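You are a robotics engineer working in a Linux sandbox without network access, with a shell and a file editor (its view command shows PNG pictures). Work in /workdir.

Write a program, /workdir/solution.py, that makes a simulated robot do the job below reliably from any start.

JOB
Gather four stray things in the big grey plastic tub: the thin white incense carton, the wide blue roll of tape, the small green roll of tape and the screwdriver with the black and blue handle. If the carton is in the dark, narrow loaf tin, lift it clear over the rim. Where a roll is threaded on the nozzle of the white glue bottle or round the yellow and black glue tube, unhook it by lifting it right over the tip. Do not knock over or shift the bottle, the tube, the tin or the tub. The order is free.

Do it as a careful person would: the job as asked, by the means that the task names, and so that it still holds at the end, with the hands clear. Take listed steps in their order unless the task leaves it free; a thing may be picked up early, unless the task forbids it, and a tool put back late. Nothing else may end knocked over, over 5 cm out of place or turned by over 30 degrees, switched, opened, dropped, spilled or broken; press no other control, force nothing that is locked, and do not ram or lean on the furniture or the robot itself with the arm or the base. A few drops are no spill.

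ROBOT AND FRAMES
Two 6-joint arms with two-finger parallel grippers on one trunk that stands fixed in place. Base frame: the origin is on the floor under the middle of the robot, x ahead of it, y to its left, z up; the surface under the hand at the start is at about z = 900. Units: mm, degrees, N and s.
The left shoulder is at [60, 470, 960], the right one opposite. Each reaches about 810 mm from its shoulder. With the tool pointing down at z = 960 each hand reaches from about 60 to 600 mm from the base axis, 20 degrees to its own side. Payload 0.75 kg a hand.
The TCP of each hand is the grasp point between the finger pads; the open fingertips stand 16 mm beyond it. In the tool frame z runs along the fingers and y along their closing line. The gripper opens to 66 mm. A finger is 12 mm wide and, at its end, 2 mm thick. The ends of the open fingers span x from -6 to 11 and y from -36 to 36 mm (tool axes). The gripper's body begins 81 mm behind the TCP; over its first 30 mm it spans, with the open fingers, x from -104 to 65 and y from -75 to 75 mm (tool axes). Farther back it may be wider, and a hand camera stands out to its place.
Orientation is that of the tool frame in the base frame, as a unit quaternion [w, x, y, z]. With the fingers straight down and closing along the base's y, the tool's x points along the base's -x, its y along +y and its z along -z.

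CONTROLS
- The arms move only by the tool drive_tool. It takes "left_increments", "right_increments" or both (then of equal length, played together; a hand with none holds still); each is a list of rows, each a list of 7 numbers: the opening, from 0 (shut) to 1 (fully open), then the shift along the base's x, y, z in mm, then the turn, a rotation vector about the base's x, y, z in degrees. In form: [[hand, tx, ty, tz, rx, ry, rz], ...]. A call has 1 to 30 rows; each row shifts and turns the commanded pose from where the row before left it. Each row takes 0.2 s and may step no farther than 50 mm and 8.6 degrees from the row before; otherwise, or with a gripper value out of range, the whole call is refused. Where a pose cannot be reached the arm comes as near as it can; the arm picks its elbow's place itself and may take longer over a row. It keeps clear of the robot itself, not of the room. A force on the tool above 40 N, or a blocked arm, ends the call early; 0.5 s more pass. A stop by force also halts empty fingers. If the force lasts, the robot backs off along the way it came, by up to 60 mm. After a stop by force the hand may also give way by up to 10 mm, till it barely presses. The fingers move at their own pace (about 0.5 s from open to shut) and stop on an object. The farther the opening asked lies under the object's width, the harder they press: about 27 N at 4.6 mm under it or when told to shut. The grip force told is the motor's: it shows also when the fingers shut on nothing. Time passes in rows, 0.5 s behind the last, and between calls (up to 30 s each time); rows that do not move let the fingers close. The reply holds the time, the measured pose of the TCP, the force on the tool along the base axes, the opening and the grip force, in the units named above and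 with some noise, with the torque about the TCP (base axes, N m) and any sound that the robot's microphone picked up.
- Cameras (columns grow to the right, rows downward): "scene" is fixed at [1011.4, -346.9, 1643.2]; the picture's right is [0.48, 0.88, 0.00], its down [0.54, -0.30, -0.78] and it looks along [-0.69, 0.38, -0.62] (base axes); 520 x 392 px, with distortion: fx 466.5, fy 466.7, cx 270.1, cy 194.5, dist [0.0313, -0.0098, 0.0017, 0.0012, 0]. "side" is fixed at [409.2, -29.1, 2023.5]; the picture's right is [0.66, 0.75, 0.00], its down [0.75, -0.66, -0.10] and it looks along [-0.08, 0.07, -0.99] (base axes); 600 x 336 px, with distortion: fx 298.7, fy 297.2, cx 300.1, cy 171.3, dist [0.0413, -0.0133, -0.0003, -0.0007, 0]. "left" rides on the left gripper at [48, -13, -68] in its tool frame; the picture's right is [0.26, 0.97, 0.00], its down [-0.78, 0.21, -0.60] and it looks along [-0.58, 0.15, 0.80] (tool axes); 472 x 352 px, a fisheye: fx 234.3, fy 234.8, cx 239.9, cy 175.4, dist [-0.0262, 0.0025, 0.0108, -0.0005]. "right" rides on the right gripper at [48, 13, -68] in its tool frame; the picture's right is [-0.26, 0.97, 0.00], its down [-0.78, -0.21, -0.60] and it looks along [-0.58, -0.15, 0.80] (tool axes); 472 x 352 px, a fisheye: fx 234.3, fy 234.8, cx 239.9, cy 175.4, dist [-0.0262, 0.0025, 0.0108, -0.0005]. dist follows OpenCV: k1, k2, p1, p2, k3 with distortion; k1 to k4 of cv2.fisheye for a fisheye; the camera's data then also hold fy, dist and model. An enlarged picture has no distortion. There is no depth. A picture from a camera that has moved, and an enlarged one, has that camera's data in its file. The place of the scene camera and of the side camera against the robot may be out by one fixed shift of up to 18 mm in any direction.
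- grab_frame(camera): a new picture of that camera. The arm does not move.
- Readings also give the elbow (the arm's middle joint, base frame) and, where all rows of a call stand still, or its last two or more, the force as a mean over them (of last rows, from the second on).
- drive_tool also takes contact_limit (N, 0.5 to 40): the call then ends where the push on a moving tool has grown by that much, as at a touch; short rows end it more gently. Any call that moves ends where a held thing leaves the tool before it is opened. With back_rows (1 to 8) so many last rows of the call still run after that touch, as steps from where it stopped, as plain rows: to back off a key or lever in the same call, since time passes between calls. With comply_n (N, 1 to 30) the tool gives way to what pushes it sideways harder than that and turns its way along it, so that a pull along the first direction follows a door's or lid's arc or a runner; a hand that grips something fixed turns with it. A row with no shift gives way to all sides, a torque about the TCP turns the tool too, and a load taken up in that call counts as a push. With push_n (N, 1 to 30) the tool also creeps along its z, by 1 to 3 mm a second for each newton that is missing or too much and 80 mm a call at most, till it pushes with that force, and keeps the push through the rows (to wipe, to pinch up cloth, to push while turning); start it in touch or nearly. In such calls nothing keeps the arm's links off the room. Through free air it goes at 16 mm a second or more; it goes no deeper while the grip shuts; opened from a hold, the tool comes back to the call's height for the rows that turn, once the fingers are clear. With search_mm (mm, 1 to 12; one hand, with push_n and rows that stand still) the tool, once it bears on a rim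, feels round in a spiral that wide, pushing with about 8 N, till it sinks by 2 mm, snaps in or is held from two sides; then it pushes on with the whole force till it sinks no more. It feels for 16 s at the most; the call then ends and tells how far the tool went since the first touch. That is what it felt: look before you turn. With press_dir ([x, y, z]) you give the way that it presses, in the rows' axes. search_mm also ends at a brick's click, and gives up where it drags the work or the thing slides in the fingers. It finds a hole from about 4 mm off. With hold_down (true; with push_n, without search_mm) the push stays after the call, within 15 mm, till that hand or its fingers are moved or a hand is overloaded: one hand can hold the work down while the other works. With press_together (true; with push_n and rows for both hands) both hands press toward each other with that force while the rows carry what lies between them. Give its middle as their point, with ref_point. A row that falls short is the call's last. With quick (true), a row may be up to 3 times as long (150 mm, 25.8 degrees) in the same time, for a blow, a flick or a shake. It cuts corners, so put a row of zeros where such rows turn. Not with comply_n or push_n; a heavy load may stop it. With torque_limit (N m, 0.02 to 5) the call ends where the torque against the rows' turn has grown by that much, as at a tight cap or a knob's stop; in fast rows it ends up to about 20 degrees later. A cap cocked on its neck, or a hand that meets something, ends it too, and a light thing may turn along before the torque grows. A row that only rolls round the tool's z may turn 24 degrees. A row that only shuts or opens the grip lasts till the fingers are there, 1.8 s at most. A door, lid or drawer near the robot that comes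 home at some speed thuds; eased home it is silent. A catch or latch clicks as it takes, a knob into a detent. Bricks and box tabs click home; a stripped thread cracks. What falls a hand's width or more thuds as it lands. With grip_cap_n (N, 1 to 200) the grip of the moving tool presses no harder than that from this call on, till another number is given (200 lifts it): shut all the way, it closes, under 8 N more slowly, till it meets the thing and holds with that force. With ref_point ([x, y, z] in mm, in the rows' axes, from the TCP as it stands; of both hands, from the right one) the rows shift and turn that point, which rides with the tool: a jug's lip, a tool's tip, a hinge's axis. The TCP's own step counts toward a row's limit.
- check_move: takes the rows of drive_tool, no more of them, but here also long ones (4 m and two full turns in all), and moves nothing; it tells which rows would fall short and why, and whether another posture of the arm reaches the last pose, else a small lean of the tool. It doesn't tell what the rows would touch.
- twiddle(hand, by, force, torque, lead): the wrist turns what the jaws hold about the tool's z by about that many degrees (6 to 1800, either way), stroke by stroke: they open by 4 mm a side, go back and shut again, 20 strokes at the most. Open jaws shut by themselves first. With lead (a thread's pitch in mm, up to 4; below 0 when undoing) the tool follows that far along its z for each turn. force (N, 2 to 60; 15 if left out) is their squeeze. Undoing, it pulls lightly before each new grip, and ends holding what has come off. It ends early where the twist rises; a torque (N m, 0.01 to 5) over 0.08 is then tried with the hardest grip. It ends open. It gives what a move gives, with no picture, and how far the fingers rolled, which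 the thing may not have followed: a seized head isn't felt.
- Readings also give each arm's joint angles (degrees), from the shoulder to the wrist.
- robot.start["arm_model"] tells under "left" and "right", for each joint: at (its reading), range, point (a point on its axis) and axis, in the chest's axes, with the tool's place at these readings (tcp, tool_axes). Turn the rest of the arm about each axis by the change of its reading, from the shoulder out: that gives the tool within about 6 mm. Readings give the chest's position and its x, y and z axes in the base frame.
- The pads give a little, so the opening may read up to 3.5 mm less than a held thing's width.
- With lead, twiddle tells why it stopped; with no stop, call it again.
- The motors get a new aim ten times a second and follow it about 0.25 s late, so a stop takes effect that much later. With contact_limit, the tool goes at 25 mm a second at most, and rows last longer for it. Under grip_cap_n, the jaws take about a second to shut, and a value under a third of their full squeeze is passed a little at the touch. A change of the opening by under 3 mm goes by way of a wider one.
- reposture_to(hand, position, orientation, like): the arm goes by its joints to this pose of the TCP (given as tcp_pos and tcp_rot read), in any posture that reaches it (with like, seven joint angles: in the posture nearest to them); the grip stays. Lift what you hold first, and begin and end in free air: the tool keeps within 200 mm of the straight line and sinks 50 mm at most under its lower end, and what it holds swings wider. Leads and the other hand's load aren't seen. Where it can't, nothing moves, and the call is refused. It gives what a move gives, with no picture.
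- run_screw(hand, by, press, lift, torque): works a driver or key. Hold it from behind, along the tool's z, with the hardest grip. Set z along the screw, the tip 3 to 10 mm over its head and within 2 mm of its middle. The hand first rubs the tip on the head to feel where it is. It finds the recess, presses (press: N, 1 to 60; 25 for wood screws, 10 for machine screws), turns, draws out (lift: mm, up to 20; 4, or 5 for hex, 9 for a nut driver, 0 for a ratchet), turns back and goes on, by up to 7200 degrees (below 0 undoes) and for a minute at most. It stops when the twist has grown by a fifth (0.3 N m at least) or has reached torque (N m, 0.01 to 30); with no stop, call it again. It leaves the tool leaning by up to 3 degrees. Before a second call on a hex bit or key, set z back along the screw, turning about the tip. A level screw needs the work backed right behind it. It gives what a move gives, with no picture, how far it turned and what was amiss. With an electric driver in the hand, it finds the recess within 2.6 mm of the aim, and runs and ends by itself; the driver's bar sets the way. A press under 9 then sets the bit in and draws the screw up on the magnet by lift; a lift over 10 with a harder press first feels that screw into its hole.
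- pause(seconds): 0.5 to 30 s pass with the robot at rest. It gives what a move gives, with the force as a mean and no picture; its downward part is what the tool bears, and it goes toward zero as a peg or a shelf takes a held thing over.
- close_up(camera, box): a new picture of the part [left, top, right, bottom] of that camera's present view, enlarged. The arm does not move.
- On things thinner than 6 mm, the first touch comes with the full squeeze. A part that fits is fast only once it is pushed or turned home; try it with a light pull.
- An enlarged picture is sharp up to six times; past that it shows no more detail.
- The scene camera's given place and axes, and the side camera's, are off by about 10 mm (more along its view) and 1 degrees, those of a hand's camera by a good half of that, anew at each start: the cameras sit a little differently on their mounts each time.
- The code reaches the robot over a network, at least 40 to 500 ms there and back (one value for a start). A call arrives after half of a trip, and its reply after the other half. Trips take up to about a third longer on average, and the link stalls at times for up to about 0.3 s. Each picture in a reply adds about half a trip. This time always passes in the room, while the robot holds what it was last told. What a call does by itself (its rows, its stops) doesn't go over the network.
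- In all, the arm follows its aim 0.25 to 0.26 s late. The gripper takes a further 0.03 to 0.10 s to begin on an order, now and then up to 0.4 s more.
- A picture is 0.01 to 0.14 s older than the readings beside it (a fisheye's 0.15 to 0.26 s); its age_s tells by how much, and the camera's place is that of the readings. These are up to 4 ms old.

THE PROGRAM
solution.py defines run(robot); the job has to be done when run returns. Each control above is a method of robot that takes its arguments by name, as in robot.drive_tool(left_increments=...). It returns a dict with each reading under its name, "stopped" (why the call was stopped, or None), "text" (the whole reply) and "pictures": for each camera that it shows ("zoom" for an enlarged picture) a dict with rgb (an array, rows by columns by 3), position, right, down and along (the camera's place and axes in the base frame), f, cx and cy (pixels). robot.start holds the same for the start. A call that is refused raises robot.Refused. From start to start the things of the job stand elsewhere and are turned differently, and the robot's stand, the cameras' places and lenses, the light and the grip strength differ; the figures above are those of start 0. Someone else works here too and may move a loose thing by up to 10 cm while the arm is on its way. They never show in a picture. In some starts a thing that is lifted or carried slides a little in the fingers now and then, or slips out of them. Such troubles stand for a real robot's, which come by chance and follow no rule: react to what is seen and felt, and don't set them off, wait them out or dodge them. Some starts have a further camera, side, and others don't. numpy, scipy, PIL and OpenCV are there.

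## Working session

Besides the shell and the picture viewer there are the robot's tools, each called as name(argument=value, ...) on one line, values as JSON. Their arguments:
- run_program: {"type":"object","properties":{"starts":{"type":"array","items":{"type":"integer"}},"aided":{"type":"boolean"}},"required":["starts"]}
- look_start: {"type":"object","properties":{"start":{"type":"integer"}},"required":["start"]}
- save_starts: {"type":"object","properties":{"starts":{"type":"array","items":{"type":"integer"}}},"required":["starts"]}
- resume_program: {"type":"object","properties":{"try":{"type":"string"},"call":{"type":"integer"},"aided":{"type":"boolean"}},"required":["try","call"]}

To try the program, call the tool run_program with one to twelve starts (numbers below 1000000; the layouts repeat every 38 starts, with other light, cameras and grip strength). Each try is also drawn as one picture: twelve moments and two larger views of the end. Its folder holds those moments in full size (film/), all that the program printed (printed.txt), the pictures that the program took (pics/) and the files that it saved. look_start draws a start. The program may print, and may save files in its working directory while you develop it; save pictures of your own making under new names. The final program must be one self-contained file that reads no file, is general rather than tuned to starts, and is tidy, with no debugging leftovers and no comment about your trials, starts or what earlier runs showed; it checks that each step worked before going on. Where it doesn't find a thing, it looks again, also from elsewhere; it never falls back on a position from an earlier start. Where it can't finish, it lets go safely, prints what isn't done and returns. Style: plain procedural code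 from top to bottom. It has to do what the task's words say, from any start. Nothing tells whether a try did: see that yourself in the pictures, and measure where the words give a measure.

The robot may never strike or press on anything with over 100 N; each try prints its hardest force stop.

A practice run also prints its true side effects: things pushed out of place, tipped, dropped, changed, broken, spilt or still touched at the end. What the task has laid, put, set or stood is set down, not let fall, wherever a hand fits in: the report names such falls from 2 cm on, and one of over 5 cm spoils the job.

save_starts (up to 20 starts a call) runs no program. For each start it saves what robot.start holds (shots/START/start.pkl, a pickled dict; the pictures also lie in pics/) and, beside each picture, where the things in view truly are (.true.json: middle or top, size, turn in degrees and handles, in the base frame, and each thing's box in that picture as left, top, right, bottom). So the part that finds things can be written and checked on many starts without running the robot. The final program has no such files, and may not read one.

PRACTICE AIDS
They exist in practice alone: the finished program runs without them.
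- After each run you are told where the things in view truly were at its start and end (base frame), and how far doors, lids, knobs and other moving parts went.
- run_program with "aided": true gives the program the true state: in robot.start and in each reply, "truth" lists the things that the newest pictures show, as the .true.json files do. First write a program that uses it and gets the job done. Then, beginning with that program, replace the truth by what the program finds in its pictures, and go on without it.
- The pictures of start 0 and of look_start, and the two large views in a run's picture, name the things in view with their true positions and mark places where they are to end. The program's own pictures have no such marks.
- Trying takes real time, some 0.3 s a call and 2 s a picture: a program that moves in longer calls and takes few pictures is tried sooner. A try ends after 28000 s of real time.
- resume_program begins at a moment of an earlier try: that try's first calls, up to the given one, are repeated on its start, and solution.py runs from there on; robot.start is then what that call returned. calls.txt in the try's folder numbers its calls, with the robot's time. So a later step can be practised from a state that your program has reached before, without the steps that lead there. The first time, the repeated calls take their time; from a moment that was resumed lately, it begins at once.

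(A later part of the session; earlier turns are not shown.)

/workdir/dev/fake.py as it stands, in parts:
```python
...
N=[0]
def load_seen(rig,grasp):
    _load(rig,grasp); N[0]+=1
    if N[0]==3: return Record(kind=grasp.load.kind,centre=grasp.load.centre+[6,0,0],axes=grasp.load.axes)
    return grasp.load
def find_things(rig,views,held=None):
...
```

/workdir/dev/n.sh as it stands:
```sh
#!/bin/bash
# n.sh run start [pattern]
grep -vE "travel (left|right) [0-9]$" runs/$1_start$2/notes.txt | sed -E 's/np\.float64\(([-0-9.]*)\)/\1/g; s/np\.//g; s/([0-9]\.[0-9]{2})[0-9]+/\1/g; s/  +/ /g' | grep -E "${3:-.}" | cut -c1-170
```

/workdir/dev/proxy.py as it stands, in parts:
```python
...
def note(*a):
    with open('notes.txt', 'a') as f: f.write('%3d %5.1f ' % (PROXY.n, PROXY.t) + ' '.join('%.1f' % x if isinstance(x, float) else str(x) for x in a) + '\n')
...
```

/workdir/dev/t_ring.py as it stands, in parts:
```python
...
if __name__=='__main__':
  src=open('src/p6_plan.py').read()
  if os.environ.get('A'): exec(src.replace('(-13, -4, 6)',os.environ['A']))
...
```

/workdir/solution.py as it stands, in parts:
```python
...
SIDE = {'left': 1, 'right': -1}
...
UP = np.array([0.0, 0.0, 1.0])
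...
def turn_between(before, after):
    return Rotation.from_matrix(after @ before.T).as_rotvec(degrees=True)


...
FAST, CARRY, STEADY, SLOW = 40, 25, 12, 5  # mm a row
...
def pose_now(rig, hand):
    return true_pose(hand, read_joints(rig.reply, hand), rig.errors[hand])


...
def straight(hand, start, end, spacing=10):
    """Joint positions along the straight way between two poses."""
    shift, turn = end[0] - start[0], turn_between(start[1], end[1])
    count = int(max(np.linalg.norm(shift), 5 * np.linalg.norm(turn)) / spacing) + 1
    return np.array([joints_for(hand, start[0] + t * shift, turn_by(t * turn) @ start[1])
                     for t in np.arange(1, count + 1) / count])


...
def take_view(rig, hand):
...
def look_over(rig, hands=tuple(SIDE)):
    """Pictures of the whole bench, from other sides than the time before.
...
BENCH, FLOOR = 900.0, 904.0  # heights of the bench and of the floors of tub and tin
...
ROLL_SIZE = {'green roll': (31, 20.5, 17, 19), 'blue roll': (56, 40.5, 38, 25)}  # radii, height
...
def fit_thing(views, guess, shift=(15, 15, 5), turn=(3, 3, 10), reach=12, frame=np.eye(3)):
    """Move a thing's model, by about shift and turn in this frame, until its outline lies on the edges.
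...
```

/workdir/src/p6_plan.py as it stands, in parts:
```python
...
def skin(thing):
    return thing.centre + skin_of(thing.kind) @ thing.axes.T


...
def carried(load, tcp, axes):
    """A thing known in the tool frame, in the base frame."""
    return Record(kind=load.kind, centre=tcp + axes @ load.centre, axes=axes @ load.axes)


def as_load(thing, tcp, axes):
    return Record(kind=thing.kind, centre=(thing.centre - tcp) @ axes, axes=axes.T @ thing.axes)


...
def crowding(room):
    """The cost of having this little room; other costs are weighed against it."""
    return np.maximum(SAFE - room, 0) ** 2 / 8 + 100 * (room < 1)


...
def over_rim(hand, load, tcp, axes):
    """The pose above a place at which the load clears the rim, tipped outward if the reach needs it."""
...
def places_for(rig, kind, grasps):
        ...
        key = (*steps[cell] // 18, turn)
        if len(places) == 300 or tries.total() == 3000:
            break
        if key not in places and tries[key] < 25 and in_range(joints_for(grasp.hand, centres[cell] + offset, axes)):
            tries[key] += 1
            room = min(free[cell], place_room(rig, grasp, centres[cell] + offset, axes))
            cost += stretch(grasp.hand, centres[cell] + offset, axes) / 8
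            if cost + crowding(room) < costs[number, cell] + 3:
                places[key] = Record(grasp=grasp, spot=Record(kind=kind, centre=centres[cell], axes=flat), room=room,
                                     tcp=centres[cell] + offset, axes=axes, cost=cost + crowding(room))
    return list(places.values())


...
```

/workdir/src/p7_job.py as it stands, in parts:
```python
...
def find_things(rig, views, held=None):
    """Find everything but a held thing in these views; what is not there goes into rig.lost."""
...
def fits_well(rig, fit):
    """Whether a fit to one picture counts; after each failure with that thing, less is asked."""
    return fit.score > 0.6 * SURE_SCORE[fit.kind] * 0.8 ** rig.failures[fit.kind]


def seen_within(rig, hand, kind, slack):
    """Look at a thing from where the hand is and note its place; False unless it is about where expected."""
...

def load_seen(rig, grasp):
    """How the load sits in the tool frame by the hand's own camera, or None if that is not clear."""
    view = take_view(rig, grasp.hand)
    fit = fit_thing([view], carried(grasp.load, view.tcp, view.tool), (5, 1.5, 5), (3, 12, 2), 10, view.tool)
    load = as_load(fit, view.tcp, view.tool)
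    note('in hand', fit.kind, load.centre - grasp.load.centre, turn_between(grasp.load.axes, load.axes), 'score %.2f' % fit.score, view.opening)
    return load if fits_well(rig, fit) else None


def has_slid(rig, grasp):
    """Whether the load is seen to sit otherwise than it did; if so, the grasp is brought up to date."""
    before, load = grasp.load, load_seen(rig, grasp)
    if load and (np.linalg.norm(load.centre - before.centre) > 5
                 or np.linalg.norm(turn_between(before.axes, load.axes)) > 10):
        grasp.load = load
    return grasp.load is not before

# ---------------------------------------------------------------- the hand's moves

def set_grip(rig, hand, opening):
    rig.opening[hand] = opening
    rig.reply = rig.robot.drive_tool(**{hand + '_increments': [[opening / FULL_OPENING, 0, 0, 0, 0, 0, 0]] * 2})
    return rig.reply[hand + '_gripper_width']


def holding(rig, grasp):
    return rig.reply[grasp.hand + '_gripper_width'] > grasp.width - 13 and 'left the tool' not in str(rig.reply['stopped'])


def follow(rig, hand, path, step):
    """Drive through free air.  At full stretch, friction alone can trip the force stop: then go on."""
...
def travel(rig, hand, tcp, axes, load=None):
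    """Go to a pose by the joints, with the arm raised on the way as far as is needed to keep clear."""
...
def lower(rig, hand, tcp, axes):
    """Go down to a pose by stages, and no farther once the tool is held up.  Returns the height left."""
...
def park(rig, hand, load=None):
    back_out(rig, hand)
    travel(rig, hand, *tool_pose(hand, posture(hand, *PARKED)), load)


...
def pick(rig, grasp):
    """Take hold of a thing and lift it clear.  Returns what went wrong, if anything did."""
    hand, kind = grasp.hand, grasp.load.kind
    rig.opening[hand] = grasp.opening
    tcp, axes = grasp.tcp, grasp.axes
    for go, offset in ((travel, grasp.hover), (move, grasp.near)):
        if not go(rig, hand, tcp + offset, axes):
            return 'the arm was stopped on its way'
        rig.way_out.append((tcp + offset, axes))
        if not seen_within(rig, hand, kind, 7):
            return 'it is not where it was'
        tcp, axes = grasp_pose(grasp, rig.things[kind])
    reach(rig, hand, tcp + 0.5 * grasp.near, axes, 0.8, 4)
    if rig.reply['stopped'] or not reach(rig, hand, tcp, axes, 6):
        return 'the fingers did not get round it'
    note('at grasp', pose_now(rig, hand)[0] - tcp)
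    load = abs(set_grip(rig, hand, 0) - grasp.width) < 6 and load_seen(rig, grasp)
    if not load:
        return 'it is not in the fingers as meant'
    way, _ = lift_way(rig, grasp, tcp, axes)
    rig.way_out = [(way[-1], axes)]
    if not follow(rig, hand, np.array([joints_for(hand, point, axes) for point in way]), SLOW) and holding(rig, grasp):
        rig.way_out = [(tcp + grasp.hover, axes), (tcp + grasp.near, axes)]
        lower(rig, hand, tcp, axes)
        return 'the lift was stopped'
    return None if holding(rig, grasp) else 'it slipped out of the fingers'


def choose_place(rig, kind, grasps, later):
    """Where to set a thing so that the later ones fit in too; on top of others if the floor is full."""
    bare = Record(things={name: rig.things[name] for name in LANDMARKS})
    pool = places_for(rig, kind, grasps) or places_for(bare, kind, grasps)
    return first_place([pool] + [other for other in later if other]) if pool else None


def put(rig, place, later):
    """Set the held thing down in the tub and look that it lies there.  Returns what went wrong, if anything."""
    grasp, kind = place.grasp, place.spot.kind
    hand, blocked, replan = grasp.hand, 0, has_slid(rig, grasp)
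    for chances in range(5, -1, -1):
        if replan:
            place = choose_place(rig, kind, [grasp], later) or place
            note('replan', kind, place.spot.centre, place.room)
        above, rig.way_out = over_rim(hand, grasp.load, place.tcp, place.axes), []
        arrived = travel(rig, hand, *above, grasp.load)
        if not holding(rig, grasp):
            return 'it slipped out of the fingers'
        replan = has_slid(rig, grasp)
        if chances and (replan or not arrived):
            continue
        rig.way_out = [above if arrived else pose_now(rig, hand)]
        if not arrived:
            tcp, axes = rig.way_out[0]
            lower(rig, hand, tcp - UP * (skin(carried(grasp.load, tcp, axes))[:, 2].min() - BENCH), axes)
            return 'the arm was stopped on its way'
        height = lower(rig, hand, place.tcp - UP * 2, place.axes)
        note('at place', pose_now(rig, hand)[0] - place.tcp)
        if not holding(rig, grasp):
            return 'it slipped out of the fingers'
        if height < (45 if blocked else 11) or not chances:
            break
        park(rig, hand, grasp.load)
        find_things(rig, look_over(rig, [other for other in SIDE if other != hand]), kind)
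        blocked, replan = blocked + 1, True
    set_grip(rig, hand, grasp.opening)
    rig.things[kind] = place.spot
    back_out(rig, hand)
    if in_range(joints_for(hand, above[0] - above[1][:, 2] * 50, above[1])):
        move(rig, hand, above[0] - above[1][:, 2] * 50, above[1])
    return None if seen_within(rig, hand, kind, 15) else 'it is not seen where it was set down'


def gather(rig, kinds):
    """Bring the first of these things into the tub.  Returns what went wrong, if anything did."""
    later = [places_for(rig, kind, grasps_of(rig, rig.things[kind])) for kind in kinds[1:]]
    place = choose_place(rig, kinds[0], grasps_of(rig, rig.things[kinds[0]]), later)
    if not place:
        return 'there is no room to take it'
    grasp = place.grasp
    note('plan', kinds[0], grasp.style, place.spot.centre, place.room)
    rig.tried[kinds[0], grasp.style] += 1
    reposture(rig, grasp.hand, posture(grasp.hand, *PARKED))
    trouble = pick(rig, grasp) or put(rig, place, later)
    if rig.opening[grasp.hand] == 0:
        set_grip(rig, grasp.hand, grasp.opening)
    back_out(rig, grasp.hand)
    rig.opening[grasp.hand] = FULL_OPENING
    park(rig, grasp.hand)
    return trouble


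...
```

View /workdir/view/a.png

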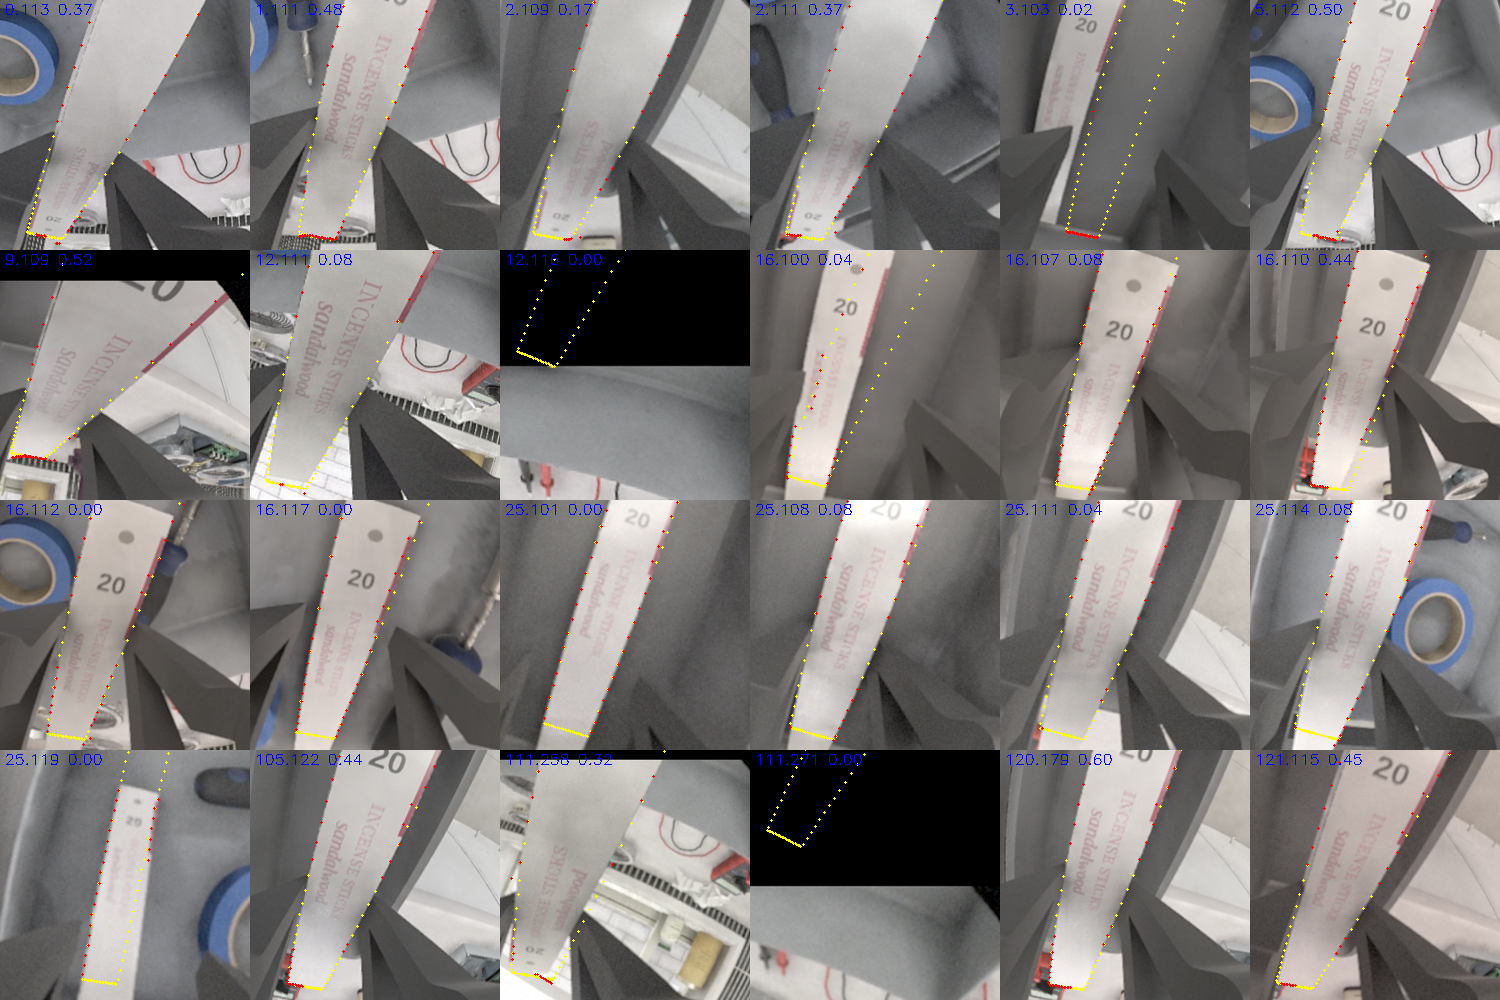

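```bash
cd /workdir && python - <<'E'
f='src/p7_job.py'; s=open(f).read()
old=s[s.index("def load_seen(rig, grasp):"):s.index("# ---------------------------------------------------------------- the hand's moves")]
new='''def load_seen(rig, grasp):
    """Whether the hand's camera clearly shows its load; if that sits otherwise than thought, note it."""
    view, before = take_view(rig, grasp.hand), grasp.load
    turn = (8 if before.kind in ROLL_SIZE else 3, 12, 2)
    fit = fit_thing([view], carried(before, view.tcp, view.tool), (5, 1.5, 5), turn, 10, view.tool)
    load = as_load(fit, view.tcp, view.tool)
    note('in hand', fit.kind, load.centre - before.centre, turn_between(before.axes, load.axes), 'score %.2f' % fit.score, view.opening)
    if not fits_well(rig, fit):
        return False
    if np.linalg.norm(load.centre - before.centre) > 6 or np.linalg.norm(turn_between(before.axes, load.axes)) > 10:
        grasp.load = load
    return True


'''
s=s.replace(old,new)
s=s.replace('''    load = abs(set_grip(rig, hand, 0) - grasp.width) < 6 and load_seen(rig, grasp)
    if not load:
''','''    if abs(set_grip(rig, hand, 0) - grasp.width) > 6 or not load_seen(rig, grasp):
''')
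old=s[s.index("def put(rig, place, later):"):s.index("def gather(")]
new='''def put(rig, place, later):
    """Set the held thing down in the tub and look that it lies there.  Returns what went wrong, if anything."""
    grasp, kind = place.grasp, place.spot.kind
    hand, blocked = grasp.hand, False
    load_seen(rig, grasp)
    for chances in range(5, -1, -1):
        if blocked or grasp.load is not place.load:
            place = choose_place(rig, kind, [grasp], later) or place
            note('replan', kind, place.spot.centre, place.room)
        above, rig.way_out, load = over_rim(hand, grasp.load, place.tcp, place.axes), [], grasp.load
        arrived = travel(rig, hand, *above, load)
        if not holding(rig, grasp):
            return 'it slipped out of the fingers'
        load_seen(rig, grasp)
        if chances and (grasp.load is not load or not arrived):
            continue
        rig.way_out = [above if arrived else pose_now(rig, hand)]
        if not arrived:
            tcp, axes = rig.way_out[0]
            lower(rig, hand, tcp - UP * (skin(carried(grasp.load, tcp, axes))[:, 2].min() - BENCH), axes)
            return 'the arm was stopped on its way'
        height = lower(rig, hand, place.tcp - UP * 2, place.axes)
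        note('at place', pose_now(rig, hand)[0] - place.tcp)
        if not holding(rig, grasp):
            return 'it slipped out of the fingers'
        if height < (45 if blocked else 11) or not chances:
            break
        park(rig, hand, grasp.load)
        find_things(rig, look_over(rig, [other for other in SIDE if other != hand]), kind)
        blocked = True
    set_grip(rig, hand, grasp.opening)
    rig.things[kind] = place.spot
    way = straight(hand, pose_now(rig, hand), above)
    follow(rig, hand, way[:len(way) // 2 + 1], STEADY)
    return None if seen_within(rig, hand, kind, 15) else 'it is not seen where it was set down'


'''
s=s.replace(old,new)
open(f,'w').write(s)
f='src/p6_plan.py'; s=open(f).read()
s=s.replace('''                places[key] = Record(grasp=grasp, spot=Record(kind=kind, centre=centres[cell], axes=flat), room=room,
                                     tcp=centres[cell] + offset, axes=axes, cost=cost + crowding(room))''','''                places[key] = Record(grasp=grasp, load=grasp.load, tcp=centres[cell] + offset, axes=axes,
                                     spot=Record(kind=kind, centre=centres[cell], axes=flat),
                                     room=room, cost=cost + crowding(room))''')
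open(f,'w').write(s)
f='dev/fake.py'; s=open(f).read()
s=s.replace('''    if N[0]==3: return Record(kind=grasp.load.kind,centre=grasp.load.centre+[6,0,0],axes=grasp.load.axes)
    return grasp.load''','''    if N[0]==3: grasp.load=Record(kind=grasp.load.kind,centre=grasp.load.centre+[6,0,0],axes=grasp.load.axes)
    return True''')
open(f,'w').write(s)
E
cat src/p*.py dev/proxy.py > solution.py; time python dev/fake.py 010_start9
```

```text
 52  54.0 found {'tub': '0.72', 'tin': '0.65', 'bottle': '0.31', 'tube': '0.67', 'blue roll': '0.79', 'screwdriver': '0.89', 'carton': '0.96', 'green roll': '0.76'} set() [array([ 438.1, -305. ,  912.
 52  54.0 found {'tub': '0.77', 'tin': '0.67', 'bottle': '0.30', 'tube': '0.68', 'blue roll': '0.81', 'screwdriver': '0.97', 'carton': '0.99', 'green roll': '0.80'} set() [array([ 438.1, -305. ,  913.
 52  54.0 plan blue roll ('right', 40, 0, -0.0, 1.0, False) [ 434.5 -113.   916.5] 13.3
 53  54.0 travel right 18 -1
 60  65.6 at grasp [-0.1  0.3  0. ]
 65  77.2 travel right 2 -6
 67  81.2 replan blue roll [ 434.5 -113.   916.5] 17.0
 67  81.2 travel right 0 -15
 77  95.6 at place [-0.1 -0.  -1.9]
 81 101.2 travel right 0 -33
 82 106.8 RESULT blue roll None
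 82 106.8 plan screwdriver ('left', 40, 7, 0.0, 0.0, False) [533.5 -41.  919.5] 12.1
 83 106.8 travel left 0 -33
 92 120.2 at grasp [0.2 0.5 0.2]
 97 128.8 travel left 2 -17
105 144.0 at place [ 0.5  0.5 -1.9]
109 148.8 travel left 0 -33
110 153.0 RESULT screwdriver None
110 153.0 plan carton ('left', 15, 0, 0.0, 0.0, False) [470.5 -14.  911. ] 10.3
111 153.0 travel left 0 -33
117 162.8 at grasp [ 0.2  0.3 -0.1]
121 170.4 travel left 2 -15
130 185.4 at place [ 0.2  0.2 -1.9]
134 191.0 travel left 0 -33
135 195.2 RESULT carton None
135 195.2 plan green roll ('right', 35, 0, 0.0, 0.0, False) [506.5  49.  913.5] 10.8
136 195.2 travel right 0 -23
143 204.4 at grasp [ 0.3 -0.3  0.2]
147 210.6 travel right 2 -2
155 224.2 at place [ 0.5 -0.5 -1.9]
159 229.2 travel right 0 -14
160 233.8 RESULT green roll None
211 330.6 real 67 s, cpu 72 s, 292 MB
blue roll: set down in the tub
screwdriver: set down in the tub
carton: set down in the tub
green roll: set down in the tub
All four things are in the tub.
real	1m7.593s
user	1m10.834s
sys	0m1.356s
```

run_program(starts=[8,14,20,11,25,9], aided=true)

```text
start 8: the program ran to its end; ended at 373 s after 204 calls; force stops 0; side effects: none; picture: runs/012_start8/film.png
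truly, at the start (base frame, mm): incense box middle [349.0, 195.0, 911.0], turned -90.0 degrees; scrap tub middle [380.0, -50.0, 945.0], turned -90.0 degrees; insulating tape middle [460.0, -316.0, 1030.0], turned -90.0 degrees; masking tape middle [340.0, -307.0, 912.0], turned -90.0 degrees; bit screwdriver middle [572.0, 403.0, 914.0], turned 108.0 degrees; contact glue tube middle [330.0, -290.0, 975.0], turned -90.0 degrees; glue bottle middle [460.0, -316.0, 987.0], turned -90.0 degrees; loaf tin middle [365.0, 195.0, 935.0], turned 0.0 degrees; flat bit middle [547.0, -403.0, 903.0], turned -50.0 degrees; support batten middle [555.0, -630.0, 922.0], turned -90.0 degrees; small heating element middle [655.0, 565.0, 934.0], turned 80.0 degrees
truly, at the end (base frame, mm): incense box middle [364.0, 14.0, 911.0], turned -54.0 degrees; scrap tub middle [380.0, -50.0, 945.0], turned -90.0 degrees; insulating tape middle [320.0, 51.0, 913.0], turned 22.0 degrees; masking tape middle [339.0, -111.0, 916.0], turned 13.0 degrees; bit screwdriver middle [444.0, -61.0, 918.0], turned 16.0 degrees; contact glue tube middle [330.0, -290.0, 975.0], turned -90.0 degrees; glue bottle middle [460.0, -316.0, 987.0], turned -90.0 degrees; loaf tin middle [365.0, 195.0, 935.0], turned 0.0 degrees; flat bit middle [547.0, -403.0, 903.0], turned -50.0 degrees; support batten middle [555.0, -630.0, 922.0], turned -90.0 degrees; small heating element middle [655.0, 565.0, 934.0], turned 80.0 degrees
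truly, parts that move: driver trigger slides from 0 (shut) to 8 (open) mm: -0 at the start, -0 to -0 on the way, -0 at the end; driver chuck turns from 0 (shut) to 360 (open) degrees: -0 at the start, -0 to -0 on the way, -0 at the end; direction switch slides from -4 (shut) to 4 (open) mm: -0 at the start, -0 to -0 on the way, -0 at the end; meter dial turns from 0 (shut) to 165 (open) degrees: 0 at the start, 0 to 0 on the way, 0 at the end; top tool drawer slides from 0 (shut) to 420 (open) mm: 0 at the start, 0 to 0 on the way, 0 at the end
blue roll: set down in the tub
screwdriver: set down in the tub
carton: set down in the tub
green roll: set down in the tub
All four things are in the tub.

start 14: the program ran to its end; ended at 365 s after 209 calls; force stops 0; side effects: none; picture: runs/012_start14/film.png
truly, at the start (base frame, mm): incense box middle [399.0, 195.0, 911.0], turned -90.0 degrees; scrap tub middle [430.0, -50.0, 945.0], turned -90.0 degrees; insulating tape middle [509.0, -249.0, 1030.0], turned -174.0 degrees; masking tape middle [390.0, -307.0, 912.0], turned -90.0 degrees; bit screwdriver middle [622.0, 403.0, 914.0], turned 108.0 degrees; contact glue tube middle [380.0, -290.0, 975.0], turned -90.0 degrees; glue bottle middle [509.0, -249.0, 987.0], turned -174.0 degrees; loaf tin middle [415.0, 195.0, 935.0], turned 0.0 degrees; 13 amp fuse middle [577.0, -162.0, 903.0], turned -10.0 degrees
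truly, at the end (base frame, mm): incense box middle [405.0, 24.0, 911.0], turned -54.0 degrees; scrap tub middle [430.0, -50.0, 945.0], turned -90.0 degrees; insulating tape middle [502.0, 10.0, 913.0], turned -174.0 degrees; masking tape middle [386.0, -106.0, 916.0], turned -48.0 degrees; bit screwdriver middle [486.0, -73.0, 918.0], turned 30.0 degrees; contact glue tube middle [380.0, -290.0, 975.0], turned -90.0 degrees; glue bottle middle [509.0, -249.0, 987.0], turned -174.0 degrees; loaf tin middle [415.0, 195.0, 935.0], turned 0.0 degrees; support batten middle [605.0, -630.0, 922.0], turned -90.0 degrees
truly, parts that move: direction switch slides from -4 (shut) to 4 (open) mm: -0 at the start, -0 to -0 on the way, -0 at the end; driver trigger slides from 0 (shut) to 8 (open) mm: -0 at the start, -0 to -0 on the way, -0 at the end; driver chuck turns from 0 (shut) to 360 (open) degrees: -0 at the start, -0 to -0 on the way, -0 at the end; meter dial turns from 0 (shut) to 165 (open) degrees: 0 at the start, 0 to 0 on the way, 0 at the end; top tool drawer slides from 0 (shut) to 420 (open) mm: 0 at the start, 0 to 0 on the way, 0 at the end
blue roll: set down in the tub
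screwdriver: set down in the tub
carton: set down in the tub
green roll: set down in the tub
All four things are in the tub.

start 20: the program ran to its end; ended at 355 s after 212 calls; force stops 0; side effects: none; picture: runs/012_start20/film.png
truly, at the start (base frame, mm): incense box middle [399.0, 195.0, 911.0], turned -90.0 degrees; scrap tub middle [430.0, -50.0, 945.0], turned -90.0 degrees; insulating tape middle [494.0, -323.0, 1030.0], turned 6.0 degrees; masking tape middle [390.0, -307.0, 912.0], turned -90.0 degrees; bit screwdriver middle [622.0, 403.0, 914.0], turned 108.0 degrees; contact glue tube middle [380.0, -290.0, 975.0], turned -90.0 degrees; glue bottle middle [494.0, -323.0, 987.0], turned 6.0 degrees; loaf tin middle [415.0, 195.0, 935.0], turned 0.0 degrees; support batten middle [605.0, -630.0, 922.0], turned -90.0 degrees
truly, at the end (base frame, mm): incense box middle [395.0, 2.0, 911.0], turned 138.0 degrees; scrap tub middle [430.0, -50.0, 945.0], turned -90.0 degrees; insulating tape middle [501.0, 10.0, 913.0], turned 18.0 degrees; masking tape middle [402.0, -124.0, 916.0], turned 93.0 degrees; bit screwdriver middle [489.0, -74.0, 919.0], turned 30.0 degrees; contact glue tube middle [380.0, -290.0, 975.0], turned -90.0 degrees; glue bottle middle [494.0, -323.0, 987.0], turned 6.0 degrees; loaf tin middle [415.0, 195.0, 935.0], turned 0.0 degrees; support batten middle [605.0, -630.0, 922.0], turned -90.0 degrees
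truly, parts that move: driver trigger slides from 0 (shut) to 8 (open) mm: -0 at the start, -0 to -0 on the way, -0 at the end; direction switch slides from -4 (shut) to 4 (open) mm: -0 at the start, -0 to -0 on the way, -0 at the end; driver chuck turns from 0 (shut) to 360 (open) degrees: -0 at the start, -0 to -0 on the way, -0 at the end; meter dial turns from 0 (shut) to 165 (open) degrees: 0 at the start, 0 to 0 on the way, 0 at the end; top tool drawer slides from 0 (shut) to 420 (open) mm: 0 at the start, 0 to 0 on the way, 0 at the end; second tool drawer slides from 0 (shut) to 420 (open) mm: 0 at the start, 0 to 0 on the way, 0 at the end
blue roll: set down in the tub
screwdriver: set down in the tub
carton: set down in the tub
green roll: set down in the tub
All four things are in the tub.

start 11: the program ran to its end; ended at 360 s after 214 calls; force stops 0; side effects: none; picture: runs/012_start11/film.png
truly, at the start (base frame, mm): incense box middle [461.0, 147.0, 911.0], turned 80.0 degrees; scrap tub middle [480.0, -100.0, 945.0], turned -90.0 degrees; insulating tape middle [555.0, -371.0, 1030.0], turned -94.0 degrees; masking tape middle [440.0, -357.0, 912.0], turned -90.0 degrees; bit screwdriver middle [672.0, 353.0, 914.0], turned 108.0 degrees; contact glue tube middle [430.0, -340.0, 975.0], turned -90.0 degrees; glue bottle middle [555.0, -371.0, 987.0], turned -94.0 degrees; loaf tin middle [445.0, 150.0, 935.0], turned 170.0 degrees; 13 amp fuse middle [627.0, -212.0, 903.0], turned -10.0 degrees
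truly, at the end (base frame, mm): incense box middle [511.0, -80.0, 911.0], turned 54.0 degrees; scrap tub middle [480.0, -100.0, 945.0], turned -90.0 degrees; insulating tape middle [544.0, -13.0, 913.0], turned -60.0 degrees; masking tape middle [518.0, -174.0, 916.0], turned 144.0 degrees; bit screwdriver middle [440.0, -148.0, 919.0], turned -7.0 degrees; contact glue tube middle [430.0, -340.0, 975.0], turned -90.0 degrees; glue bottle middle [555.0, -371.0, 987.0], turned -94.0 degrees; loaf tin middle [445.0, 150.0, 935.0], turned 170.0 degrees; flat bit middle [647.0, -453.0, 903.0], turned -50.0 degrees
truly, parts that move: driver trigger slides from 0 (shut) to 8 (open) mm: -0 at the start, -0 to -0 on the way, -0 at the end; direction switch slides from -4 (shut) to 4 (open) mm: -0 at the start, -0 to -0 on the way, -0 at the end; meter dial turns from 0 (shut) to 165 (open) degrees: 0 at the start, 0 to 0 on the way, 0 at the end; top tool drawer slides from 0 (shut) to 420 (open) mm: 0 at the start, 0 to 0 on the way, 0 at the end; driver chuck turns from 0 (shut) to 360 (open) degrees: -0 at the start, -0 to -0 on the way, -0 at the end
blue roll: set down in the tub
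screwdriver: set down in the tub
carton: set down in the tub
green roll: set down in the tub
All four things are in the tub.

start 25: the program ran to its end; ended at 453 s after 277 calls; force stops 0; side effects: none; picture: runs/012_start25/film.png
truly, at the start (base frame, mm): incense box middle [429.0, 196.0, 911.0], turned -84.0 degrees; scrap tub middle [480.0, -50.0, 945.0], turned -90.0 degrees; insulating tape middle [550.0, -270.0, 1030.0], turned 99.0 degrees; masking tape middle [440.0, -307.0, 912.0], turned -90.0 degrees; bit screwdriver middle [672.0, 403.0, 914.0], turned 108.0 degrees; contact glue tube middle [430.0, -290.0, 975.0], turned -90.0 degrees; glue bottle middle [550.0, -270.0, 987.0], turned 99.0 degrees; loaf tin middle [445.0, 198.0, 935.0], turned 6.0 degrees; flat bit middle [647.0, -403.0, 903.0], turned -50.0 degrees
truly, at the end (base frame, mm): incense box middle [471.0, -17.0, 911.0], turned -150.0 degrees; scrap tub middle [479.0, -50.0, 945.0], turned -90.0 degrees; insulating tape middle [507.0, 45.0, 913.0], turned 147.0 degrees; masking tape middle [434.0, -112.0, 916.0], turned -55.0 degrees; bit screwdriver middle [550.0, -76.0, 919.0], turned 18.0 degrees; contact glue tube middle [430.0, -290.0, 975.0], turned -90.0 degrees; glue bottle middle [548.0, -270.0, 987.0], turned 90.0 degrees; loaf tin middle [445.0, 198.0, 935.0], turned 6.0 degrees
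truly, parts that move: direction switch slides from -4 (shut) to 4 (open) mm: -0 at the start, -0 to -0 on the way, -0 at the end; driver trigger slides from 0 (shut) to 8 (open) mm: -0 at the start, -0 to -0 on the way, -0 at the end; meter dial turns from 0 (shut) to 165 (open) degrees: 0 at the start, 0 to 0 on the way, 0 at the end; top tool drawer slides from 0 (shut) to 420 (open) mm: 0 at the start, 0 to 0 on the way, 0 at the end; battery release button turns from 0 (shut) to 14 (open) degrees: -0 at the start, -0 to -0 on the way, -0 at the end
blue roll: set down in the tub
screwdriver: set down in the tub
carton: set down in the tub
green roll: it slipped out of the fingers
green roll: set down in the tub
All four things are in the tub.

start 9: the program ran to its end; ended at 437 s after 266 calls; force stops 0; side effects: none; picture: runs/012_start9/film.png
truly, at the start (base frame, mm): incense box middle [449.0, 195.0, 911.0], turned -90.0 degrees; scrap tub middle [480.0, -50.0, 945.0], turned -90.0 degrees; insulating tape middle [542.0, -278.0, 1030.0], turned 92.0 degrees; masking tape middle [440.0, -307.0, 912.0], turned -90.0 degrees; bit screwdriver middle [672.0, 403.0, 914.0], turned 108.0 degrees; contact glue tube middle [430.0, -290.0, 975.0], turned -90.0 degrees; glue bottle middle [542.0, -278.0, 987.0], turned 91.0 degrees; loaf tin middle [465.0, 195.0, 935.0], turned 0.0 degrees; flat bit middle [647.0, -403.0, 903.0], turned -50.0 degrees
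truly, at the end (base frame, mm): incense box middle [462.0, 0.0, 911.0], turned -150.0 degrees; scrap tub middle [480.0, -50.0, 945.0], turned -90.0 degrees; insulating tape middle [508.0, 39.0, 913.0], turned 133.0 degrees; masking tape middle [435.0, -121.0, 916.0], turned 166.0 degrees; bit screwdriver middle [548.0, -90.0, 919.0], turned 19.0 degrees; contact glue tube middle [430.0, -290.0, 975.0], turned -90.0 degrees; glue bottle middle [542.0, -278.0, 987.0], turned 91.0 degrees; loaf tin middle [465.0, 195.0, 935.0], turned 0.0 degrees; flat bit middle [647.0, -403.0, 903.0], turned -50.0 degrees
truly, parts that move: direction switch slides from -4 (shut) to 4 (open) mm: -0 at the start, -0 to -0 on the way, -0 at the end; driver trigger slides from 0 (shut) to 8 (open) mm: -0 at the start, -0 to -0 on the way, -0 at the end; driver chuck turns from 0 (shut) to 360 (open) degrees: -0 at the start, -0 to -0 on the way, -0 at the end; meter dial turns from 0 (shut) to 165 (open) degrees: 0 at the start, 0 to 0 on the way, 0 at the end; top tool drawer slides from 0 (shut) to 420 (open) mm: 0 at the start, 0 to 0 on the way, 0 at the end; second tool drawer slides from 0 (shut) to 420 (open) mm: 0 at the start, 0 to 0 on the way, 0 at the end; battery release button turns from 0 (shut) to 14 (open) degrees: -0 at the start, -0 to -0 on the way, -0 at the end
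blue roll: it is not where it was
blue roll: set down in the tub
screwdriver: set down in the tub
carton: set down in the tub
green roll: set down in the tub
All four things are in the tub.
```

```bash
cd /workdir && for s in 8 14 20 11 25 9; do echo "== $s"; bash dev/n.sh 012 $s "plan|in hand|look|at grasp|at place|STOP|REACH|REFUS|real|RESULT.*[a-z]$" | grep -v "None" | cut -c1-110 | awk '{printf "%s\n",$0}' | grep -E "blue|real|STOP|REACH|REFUS" ; done; echo; bash dev/n.sh 012 25 | grep -v lowered | tail -32
```

```text
== 8
 52 63.4 plan blue roll ('right', 40, 7, -0.0, 1.0, False) [ 341.5 -111.5 916.5] 14.3
 55 98.0 look blue roll [-1.5 -0.6 -0. ] score 0.60
 57 100.6 look blue roll [-0.2 0.7 -0. ] score 0.55
 61 106.1 in hand blue roll [ 2. -0.4 -0.6] [ 1.6 0.4 -0.3] score 0.85 17.6
 64 117.2 in hand blue roll [-0.5 -0.3 -0.7] [-3.1 -1.3 -0.1] score 0.86 16.8
 66 123.5 in hand blue roll [-0.9 -0.4 -1.5] [-4. -4.6 -0.1] score 0.44 16.1
 75 138.8 look blue roll [1.4 1.1 0.1] score 0.89
205 372.6 real 793 s, cpu 104 s, 281 MB
== 14
 52 60.5 plan blue roll ('right', 35, 7, -0.0, 2.0, False) [388. -99.5 916.5] 15.0
 55 95.5 look blue roll [0.1 0.4 0. ] score 0.52
 57 98.1 look blue roll [-0. -0.2 0.1] score 0.50
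 61 103.3 in hand blue roll [ 1. 0.4 -2.4] [ 1.6 -0.6 -0.1] score 0.91 19.0
 64 115.2 in hand blue roll [ 1. 0.7 -2.7] [ 0.5 -0.5 -0.1] score 0.94 18.7
 66 120.0 in hand blue roll [ 0.7 0.9 -2.4] [ 0.2 -0.8 0.1] score 0.91 18.7
 76 135.7 look blue roll [-0.3 -2.1 0.1] score 0.78
210 365.1 real 746 s, cpu 81 s, 280 MB
== 20
 52 53.7 plan blue roll ('right', 40, -14, -0.0, -2.0, False) [ 403. -122. 916.5] 13.1
 55 90.0 look blue roll [ 0.8 -0.5 0.1] score 0.69
 57 92.3 look blue roll [ 0.4 -0. 0.1] score 0.68
 62 98.5 in hand blue roll [4.4 1.4 2.6] [-8.4 -1.2 0.9] score 0.97 19.8
 65 110.2 in hand blue roll [0.7 0.7 0.8] [-1.5 -1.9 -0.2] score 0.96 18.0
 68 121.5 in hand blue roll [1.4 0.9 0.7] [-1.1 -2. -0.1] score 0.96 18.0
 78 137.2 look blue roll [-0.5 0. 0.2] score 0.77
213 355.3 real 787 s, cpu 83 s, 277 MB
== 11
 52 56.7 plan blue roll ('right', 40, 7, -0.0, 1.0, False) [ 517. -171.5 916.5] 13.2
 55 91.4 look blue roll [-0.4 -1.2 -0. ] score 0.65
 57 94.0 look blue roll [0.3 0.6 0.1] score 0.63
 61 98.9 in hand blue roll [ 2.5 -0.6 -2.9] [ 0.5 0.6 -0.6] score 0.81 18.0
 64 109.9 in hand blue roll [-0.4 0.4 -3.9] [-3.3 -1.6 -0.1] score 0.76 17.0
 67 118.7 in hand blue roll [ 0.4 -0.7 -4.2] [-3.7 -0.3 0.2] score 0.76 17.0
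 76 132.7 look blue roll [ 0.6 -0.1 0.1] score 0.88
215 359.8 real 815 s, cpu 98 s, 278 MB
== 25
 52 57.5 plan blue roll ('right', 35, 0, -0.0, 2.0, False) [ 437.5 -116. 916.5] 13.3
 55 92.7 look blue roll [-0.5 0.2 0. ] score 0.65
 57 95.1 look blue roll [-0.3 0.3 -0.1] score 0.50
 61 100.2 in hand blue roll [-1. -0.7 -1.1] [-0.8 -0.6 0.2] score 0.81 17.4
 64 111.2 in hand blue roll [-0.9 -0.7 -0.7] [-1.4 -0.3 0.3] score 0.74 17.4
 66 116.0 in hand blue roll [-1. -1.1 -1.1] [-1.8 -0.3 0. ] score 0.92 17.4
 76 132.9 look blue roll [-1.9 2.1 0.1] score 0.97
146 274.6 STOPPED stopped in row 16 (right hand): the held thing left the tool; the commanded
278 453.0 real 969 s, cpu 92 s, 281 MB
== 9
 52 53.7 plan blue roll ('right', 40, -14, -0.0, -2.0, False) [ 470.5 -122. 916.5] 12.4
 55 90.1 look blue roll [-1.1 0.6 0.1] score 0.58
 57 92.6 look blue roll [-5. 13.3 0. ] score 0.08
 60 101.8 RESULT blue roll it is not where it was
111 154.3 plan blue roll ('right', 35, -21, 0.0, -2.0, False) [ 470.5 -120.5 916.5] 13.5
114 186.1 look blue roll [-2. 0.2 0. ] score 0.62
116 188.4 look blue roll [ 0.8 -0.1 -0. ] score 0.70
120 193.2 in hand blue roll [7.1 0.3 1.6] [-7.6 0.5 0.3] score 0.88 20.3
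123 203.7 in hand blue roll [-4.4 -0.8 -3.8] [10.7 0.6 -0.5] score 0.94 18.4
123 203.7 replan blue roll [ 434.5 -120.5 916.5] 13.8
125 211.2 in hand blue roll [ 0.1 1.3 -0.6] [ 0. -0.2 -0. ] score 0.94 18.2
136 227.9 look blue roll [-0.6 0.8 0.2] score 0.83
267 436.6 real 980 s, cpu 145 s, 278 MB

121 228.4 in hand carton [ 0.5 -0.5 0.9] [-0.3 0.7 -0.1] score 0.08 24.3
121 228.4 travel left 2 -12
123 232.8 in hand carton [ 2.1 -0. 3.9] [-0.3 -1.6 -0.5] score 0.72 24.3
130 244.7 at place [ 0.2 -1. 4. ]
133 249.4 look carton [ 0.4 -1.3 0. ] score 0.96
134 251.7 travel left 0 -33
135 255.7 RESULT carton None
135 255.7 plan green roll ('right', 35, 0, 0.0, 0.0, False) [518.5 46. 913.5] 11.4
136 259.2 travel right 0 -28
138 261.6 look green roll [-0.1 0.8 -0.1] score 0.67
140 264.3 look green roll [ 0.2 -0.1 -0.2] score 0.65
143 269.4 at grasp [ 0.1 0.2 -0.9]
145 270.6 in hand green roll [-0.7 1. -0.3] [ 0.3 -0.4 0.1] score 0.63 59.7
146 274.6 STOPPED stopped in row 16 (right hand): the held thing left the tool; the commanded
148 278.1 travel right 0 -16
149 281.3 RESULT green roll it slipped out of the fingers
200 338.4 found {'tub': '0.76', 'tin': '0.66', 'bottle': '0.36', 'tube': '0.71', 'blue roll': '0.91', 'screwdriver': '0.96', 'carton': '0.99', 'green roll': '0.70'} set()
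200 338.4 plan green roll ('right', 30, 0, 0.0, 0.0, False) [509.5 46. 913.5] 11.5
201 351.2 travel right 0 -33
203 353.6 look green roll [ 1.1 0.8 -0.1] score 0.57
205 356.0 look green roll [1.2 0.2 0. ] score 0.54
210 364.2 at grasp [ 0.3 -0.8 0.6]
212 365.4 in hand green roll [ 3.3 0.4 -0.2] [-0.4 5. -0.1] score 0.63 58.8
214 370.9 in hand green roll [ 2.9 -0.3 -0.5] [-0.3 4.8 -0.2] score 0.98 58.8
214 370.9 travel right 2 -2
216 375.4 in hand green roll [ 2.7 0.3 -0.4] [-0.5 4.6 -0.2] score 0.96 58.8
222 385.4 at place [-0.7 0.4 0.7]
225 389.7 look green roll [-1.6 -1.8 0.1] score 0.90
226 391.7 travel right 0 -13
227 395.8 RESULT green roll None
278 453.0 found {'tub': '0.81', 'tin': '0.62', 'bottle': '0.31', 'tube': '0.67', 'blue roll': '0.91', 'screwdriver': '0.89', 'carton': '0.99', 'green roll': '0.93'} set()
278 453.0 real 969 s, cpu 92 s, 281 MB
```

```bash
cd /workdir && cp solution.py dev/sol_012.py; cat dev/moves.py; ls runs/012_start25 runs/012_start25/film | head -40
```

```text
exec(open('/workdir/dev/base.py').read())
SH={'scrap tub':'tub','loaf tin':'tin','incense box':'carton','glue bottle':'bottle','insulating tape':'green','contact glue tube':'tube','masking tape':'blue','bit screwdriver':'screw'}
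run=sys.argv[1]; only=sys.argv[2].split(',')
for s in sys.argv[3:]:
    L=load(f'{run}_start{s}/'[:-1]+'/log.pkl' if 0 else f'/workdir/runs/{run}_start{s}/log.pkl'); last={}; out=[]
    for i,(n,kw,r) in enumerate(L):
        if isinstance(r,str): continue
        for t in r.get('truth') or []:
            k=SH.get(t['name'])
            if k in only:
                v=np.array([*t['centre'],t['yaw'],t['tilt']])
                if k in last and np.abs(v-last[k][1]).max()>0.9: out.append('%s %d-%d %s'%(k,last[k][0],i,np.round(v-last[k][1]).astype(int).tolist() if k in('tub','tin','tube','bottle') else v.astype(int).tolist()))
                last[k]=(i,v)
    print(s,'; '.join(out))
runs/012_start25:
calls.txt
film
film.png
log.pkl
notes.txt
pics
printed.txt
solution.py

runs/012_start25/film:
00_0s.png
01_19s.png
02_43s.png
03_88s.png
04_116s.png
05_141s.png
06_182s.png
07_216s.png
08_269s.png
09_321s.png
10_402s.png
11_453s.png
```

```bash
cd /workdir && python dev/moves.py 012 tub,tin,tube,bottle 8 14 20 11 25 9; python dev/moves.py 012 green 25;  python dev/moves.py 012 blue 20 9; python dev/moves.py 012 carton 25;  sed -n 143,152p runs/012_start25/calls.txt | cut -c1-200; for s in 8 14 20 11 25 9; do bash dev/n.sh 012 $s "plan|at place" | cut -c1-110; done
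```

```text
8 bottle 136-137 [0, 0, 1, 0, 0]; bottle 137-138 [0, 0, -1, 0, 0]
14 bottle 141-142 [0, 0, 1, 0, 0]; bottle 143-144 [0, 0, -1, 0, 0]
20 bottle 144-145 [0, 0, 1, 0, 0]; bottle 146-147 [0, 0, -1, 0, 0]
11 bottle 146-147 [0, 0, 1, 0, 0]; bottle 148-149 [0, 0, -1, 0, 0]
25 tub 100-101 [-1, 0, 0, 0, 0]; bottle 142-143 [0, 0, 1, 0, 0]; bottle 144-145 [-2, 0, 0, -8, 0]; bottle 145-146 [0, 0, -1, 0, 0]; bottle 209-210 [1, 0, 1, -1, 1]; bottle 211-212 [-1, 0, -1, 0, -1]
9 bottle 198-199 [0, 0, 1, 0, 0]; bottle 200-201 [0, 0, -1, 0, 0]
25 green 142-143 [550, -270, 1031, 99, 0]; green 144-145 [550, -269, 1030, 97, 5]; green 209-210 [552, -270, 1031, 97, 5]; green 211-212 [550, -273, 1110, 97, 5]; green 213-214 [510, 48, 1030, 147, 18]; green 215-216 [511, 46, 1011, 147, 15]; green 216-217 [509, 46, 990, 147, 12]; green 217-218 [508, 46, 970, 147, 9]; green 218-219 [507, 47, 950, 148, 6]; green 219-220 [506, 44, 931, 148, 3]; green 220-221 [506, 44, 914, 147, 0]; green 221-222 [507, 45, 913, 147, 0]
20 blue 59-60 [389, -306, 914, -88, 1]; blue 61-62 [374, -293, 1020, -87, 7]; blue 62-63 [375, -292, 1092, -86, 7]; blue 64-65 [417, -291, 1127, 155, 30]; blue 65-66 [407, -117, 1038, 94, 18]; blue 66-67 [407, -117, 1038, 94, 19]; blue 67-68 [403, -117, 1023, 94, 17]; blue 68-69 [404, -119, 1006, 94, 14]; blue 69-70 [405, -119, 987, 93, 12]; blue 70-71 [405, -121, 969, 93, 9]; blue 71-72 [403, -122, 948, 93, 6]; blue 72-73 [403, -124, 932, 93, 4]; blue 73-74 [402, -124, 919, 93, 2]; blue 74-75 [402, -124, 916, 93, 0]
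9 blue 54-55 [434, -278, 912, -91, 0]; blue 117-118 [426, -287, 922, -106, 10]; blue 119-120 [426, -288, 1039, -104, 18]; blue 120-121 [424, -285, 1100, -104, 18]; blue 122-123 [441, -114, 1049, 167, 28]; blue 124-125 [439, -112, 1043, 167, 28]; blue 125-126 [438, -113, 1026, 167, 25]; blue 126-127 [437, -115, 1007, 167, 23]; blue 127-128 [438, -117, 988, 167, 20]; blue 128-129 [436, -118, 970, 166, 18]; blue 129-130 [435, -120, 951, 166, 16]; blue 130-131 [435, -120, 933, 166, 15]; blue 131-132 [436, -121, 924, 167, 8]; blue 132-133 [435, -121, 916, 166, 0]
25 carton 117-118 [437, 195, 1023, -84, 90]; carton 118-119 [437, 194, 1025, -84, 90]; carton 120-121 [474, -21, 1051, -149, 115]; carton 122-123 [474, -21, 1031, -149, 112]; carton 123-124 [474, -20, 1009, -149, 109]; carton 124-125 [471, -18, 988, -149, 106]; carton 125-126 [472, -18, 966, -149, 104]; carton 126-127 [472, -18, 945, -149, 101]; carton 127-128 [471, -16, 925, -150, 98]; carton 128-129 [471, -16, 911, -150, 90]; carton 129-130 [471, -17, 911, -150, 90]
143 270.6 s drive_tool
144 270.7 s grab_frame
145 274.6 s drive_tool
146 276.4 s drive_tool
147 278.1 s drive_tool
148 281.3 s drive_tool
149 282.2 s reposture_to
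150 283.0 s reposture_to
151 287.3 s drive_tool
152 287.4 s grab_frame
 52 63.4 plan blue roll ('right', 40, 7, -0.0, 1.0, False) [ 341.5 -111.5 916.5] 14.3
 72 134.3 at place [ 0.6 -0.2 5.1]
 77 146.8 plan screwdriver ('left', 20, 7, 0.0, 0.0, False) [440.5 -21.5 919.5] 12.5
 97 194.7 at place [-0.4 0.2 -0.4]
102 205.4 plan carton ('left', 10, 0, 0.0, 0.0, False) [368.5 14.5 911. ] 13.0
123 246.3 at place [-1. -0. -0.8]
128 256.6 plan green roll ('right', 45, 0, 0.0, 0.0, False) [323.5 50.5 913.5] 8.2
149 297.4 at place [0.1 0.7 0.6]
 52 60.5 plan blue roll ('right', 35, 7, -0.0, 2.0, False) [388. -99.5 916.5] 15.0
 73 131.9 at place [-0.1 -0.7 -2.3]
 78 143.9 plan screwdriver ('left', 30, 0, 0.0, 0.0, False) [469. -36.5 919.5] 11.9
101 192.8 at place [ 0.5 -1.6 -1.4]
106 204.9 plan carton ('left', 10, 0, 0.0, 0.0, False) [406. 26.5 911. ] 7.0
127 245.0 at place [-1.3 -1.7 -0.7]
132 256.2 plan green roll ('right', 30, 0, 0.0, 0.0, False) [505. 17.5 913.5] 9.7
154 295.0 at place [0.9 0. 0.1]
 52 53.7 plan blue roll ('right', 40, -14, -0.0, -2.0, False) [ 403. -122. 916.5] 13.1
 75 132.6 at place [-0.8 -0.6 1.6]
 80 143.3 plan screwdriver ('left', 30, 0, 0.0, 0.0, False) [466. -41. 919.5] 12.0
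103 190.1 at place [-0.3 -0.3 -0.1]
108 200.3 plan carton ('left', 5, 0, 0.0, 0.0, False) [394. 4. 911.] 12.8
132 246.4 at place [-0. -0.2 -1.3]
137 257.4 plan green roll ('right', 35, 0, 0.0, 0.0, False) [502. 13. 913.5] 10.8
157 291.9 at place [-0.6 0.3 -0.5]
 52 56.7 plan blue roll ('right', 40, 7, -0.0, 1.0, False) [ 517. -171.5 916.5] 13.2
 73 129.1 at place [ 1.8 -1. 2.8]
 78 138.7 plan screwdriver ('left', 45, 0, 0.0, 0.0, False) [ 445. -108.5 919.5] 9.1
102 187.3 at place [-0.2 0.4 4.3]
107 197.9 plan carton ('left', 20, 0, 0.0, 0.0, False) [508. -72.5 911. ] 3.0
132 244.1 at place [-1.1 -1.3 1.4]
137 256.0 plan green roll ('right', 35, 0, 0.0, 0.0, False) [544. -9.5 913.5] 14.3
159 293.7 at place [ 0.8 -0.5 -0.9]
 52 57.5 plan blue roll ('right', 35, 0, -0.0, 2.0, False) [ 437.5 -116. 916.5] 13.3
 73 128.2 at place [-1.1 -0.3 3. ]
 78 141.0 plan screwdriver ('left', 45, 7, 0.0, 0.0, False) [536.5 -44. 919.5] 12.7
101 188.9 at place [ 0.9 2. -0.3]
106 199.1 plan carton ('left', 15, 0, 0.0, 0.0, False) [473.5 -17. 911. ] 11.3
130 244.7 at place [ 0.2 -1. 4. ]
135 255.7 plan green roll ('right', 35, 0, 0.0, 0.0, False) [518.5 46. 913.5] 11.4
200 338.4 plan green roll ('right', 30, 0, 0.0, 0.0, False) [509.5 46. 913.5] 11.5
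222 385.4 at place [-0.7 0.4 0.7]
 52 53.7 plan blue roll ('right', 40, -14, -0.0, -2.0, False) [ 470.5 -122. 916.5] 12.4
111 154.3 plan blue roll ('right', 35, -21, 0.0, -2.0, False) [ 470.5 -120.5 916.5] 13.5
123 203.7 replan blue roll [ 434.5 -120.5 916.5] 13.8
133 224.0 at place [1.1 0.9 3.5]
138 234.6 plan screwdriver ('left', 45, 7, 0.0, 0.0, False) [533.5 -57.5 919.5] 12.7
158 277.1 at place [ 0.8 -0.1 -0.9]
163 287.5 plan carton ('left', 15, 0, 0.0, 0.0, False) [461.5 -3.5 911. ] 7.0
184 327.7 at place [-0. -0.5 -1.1]
189 337.5 plan green roll ('right', 35, 0, 0.0, 0.0, False) [506.5 41.5 913.5] 12.9
211 373.6 at place [ 0.7 -0.7 -1.3]
```

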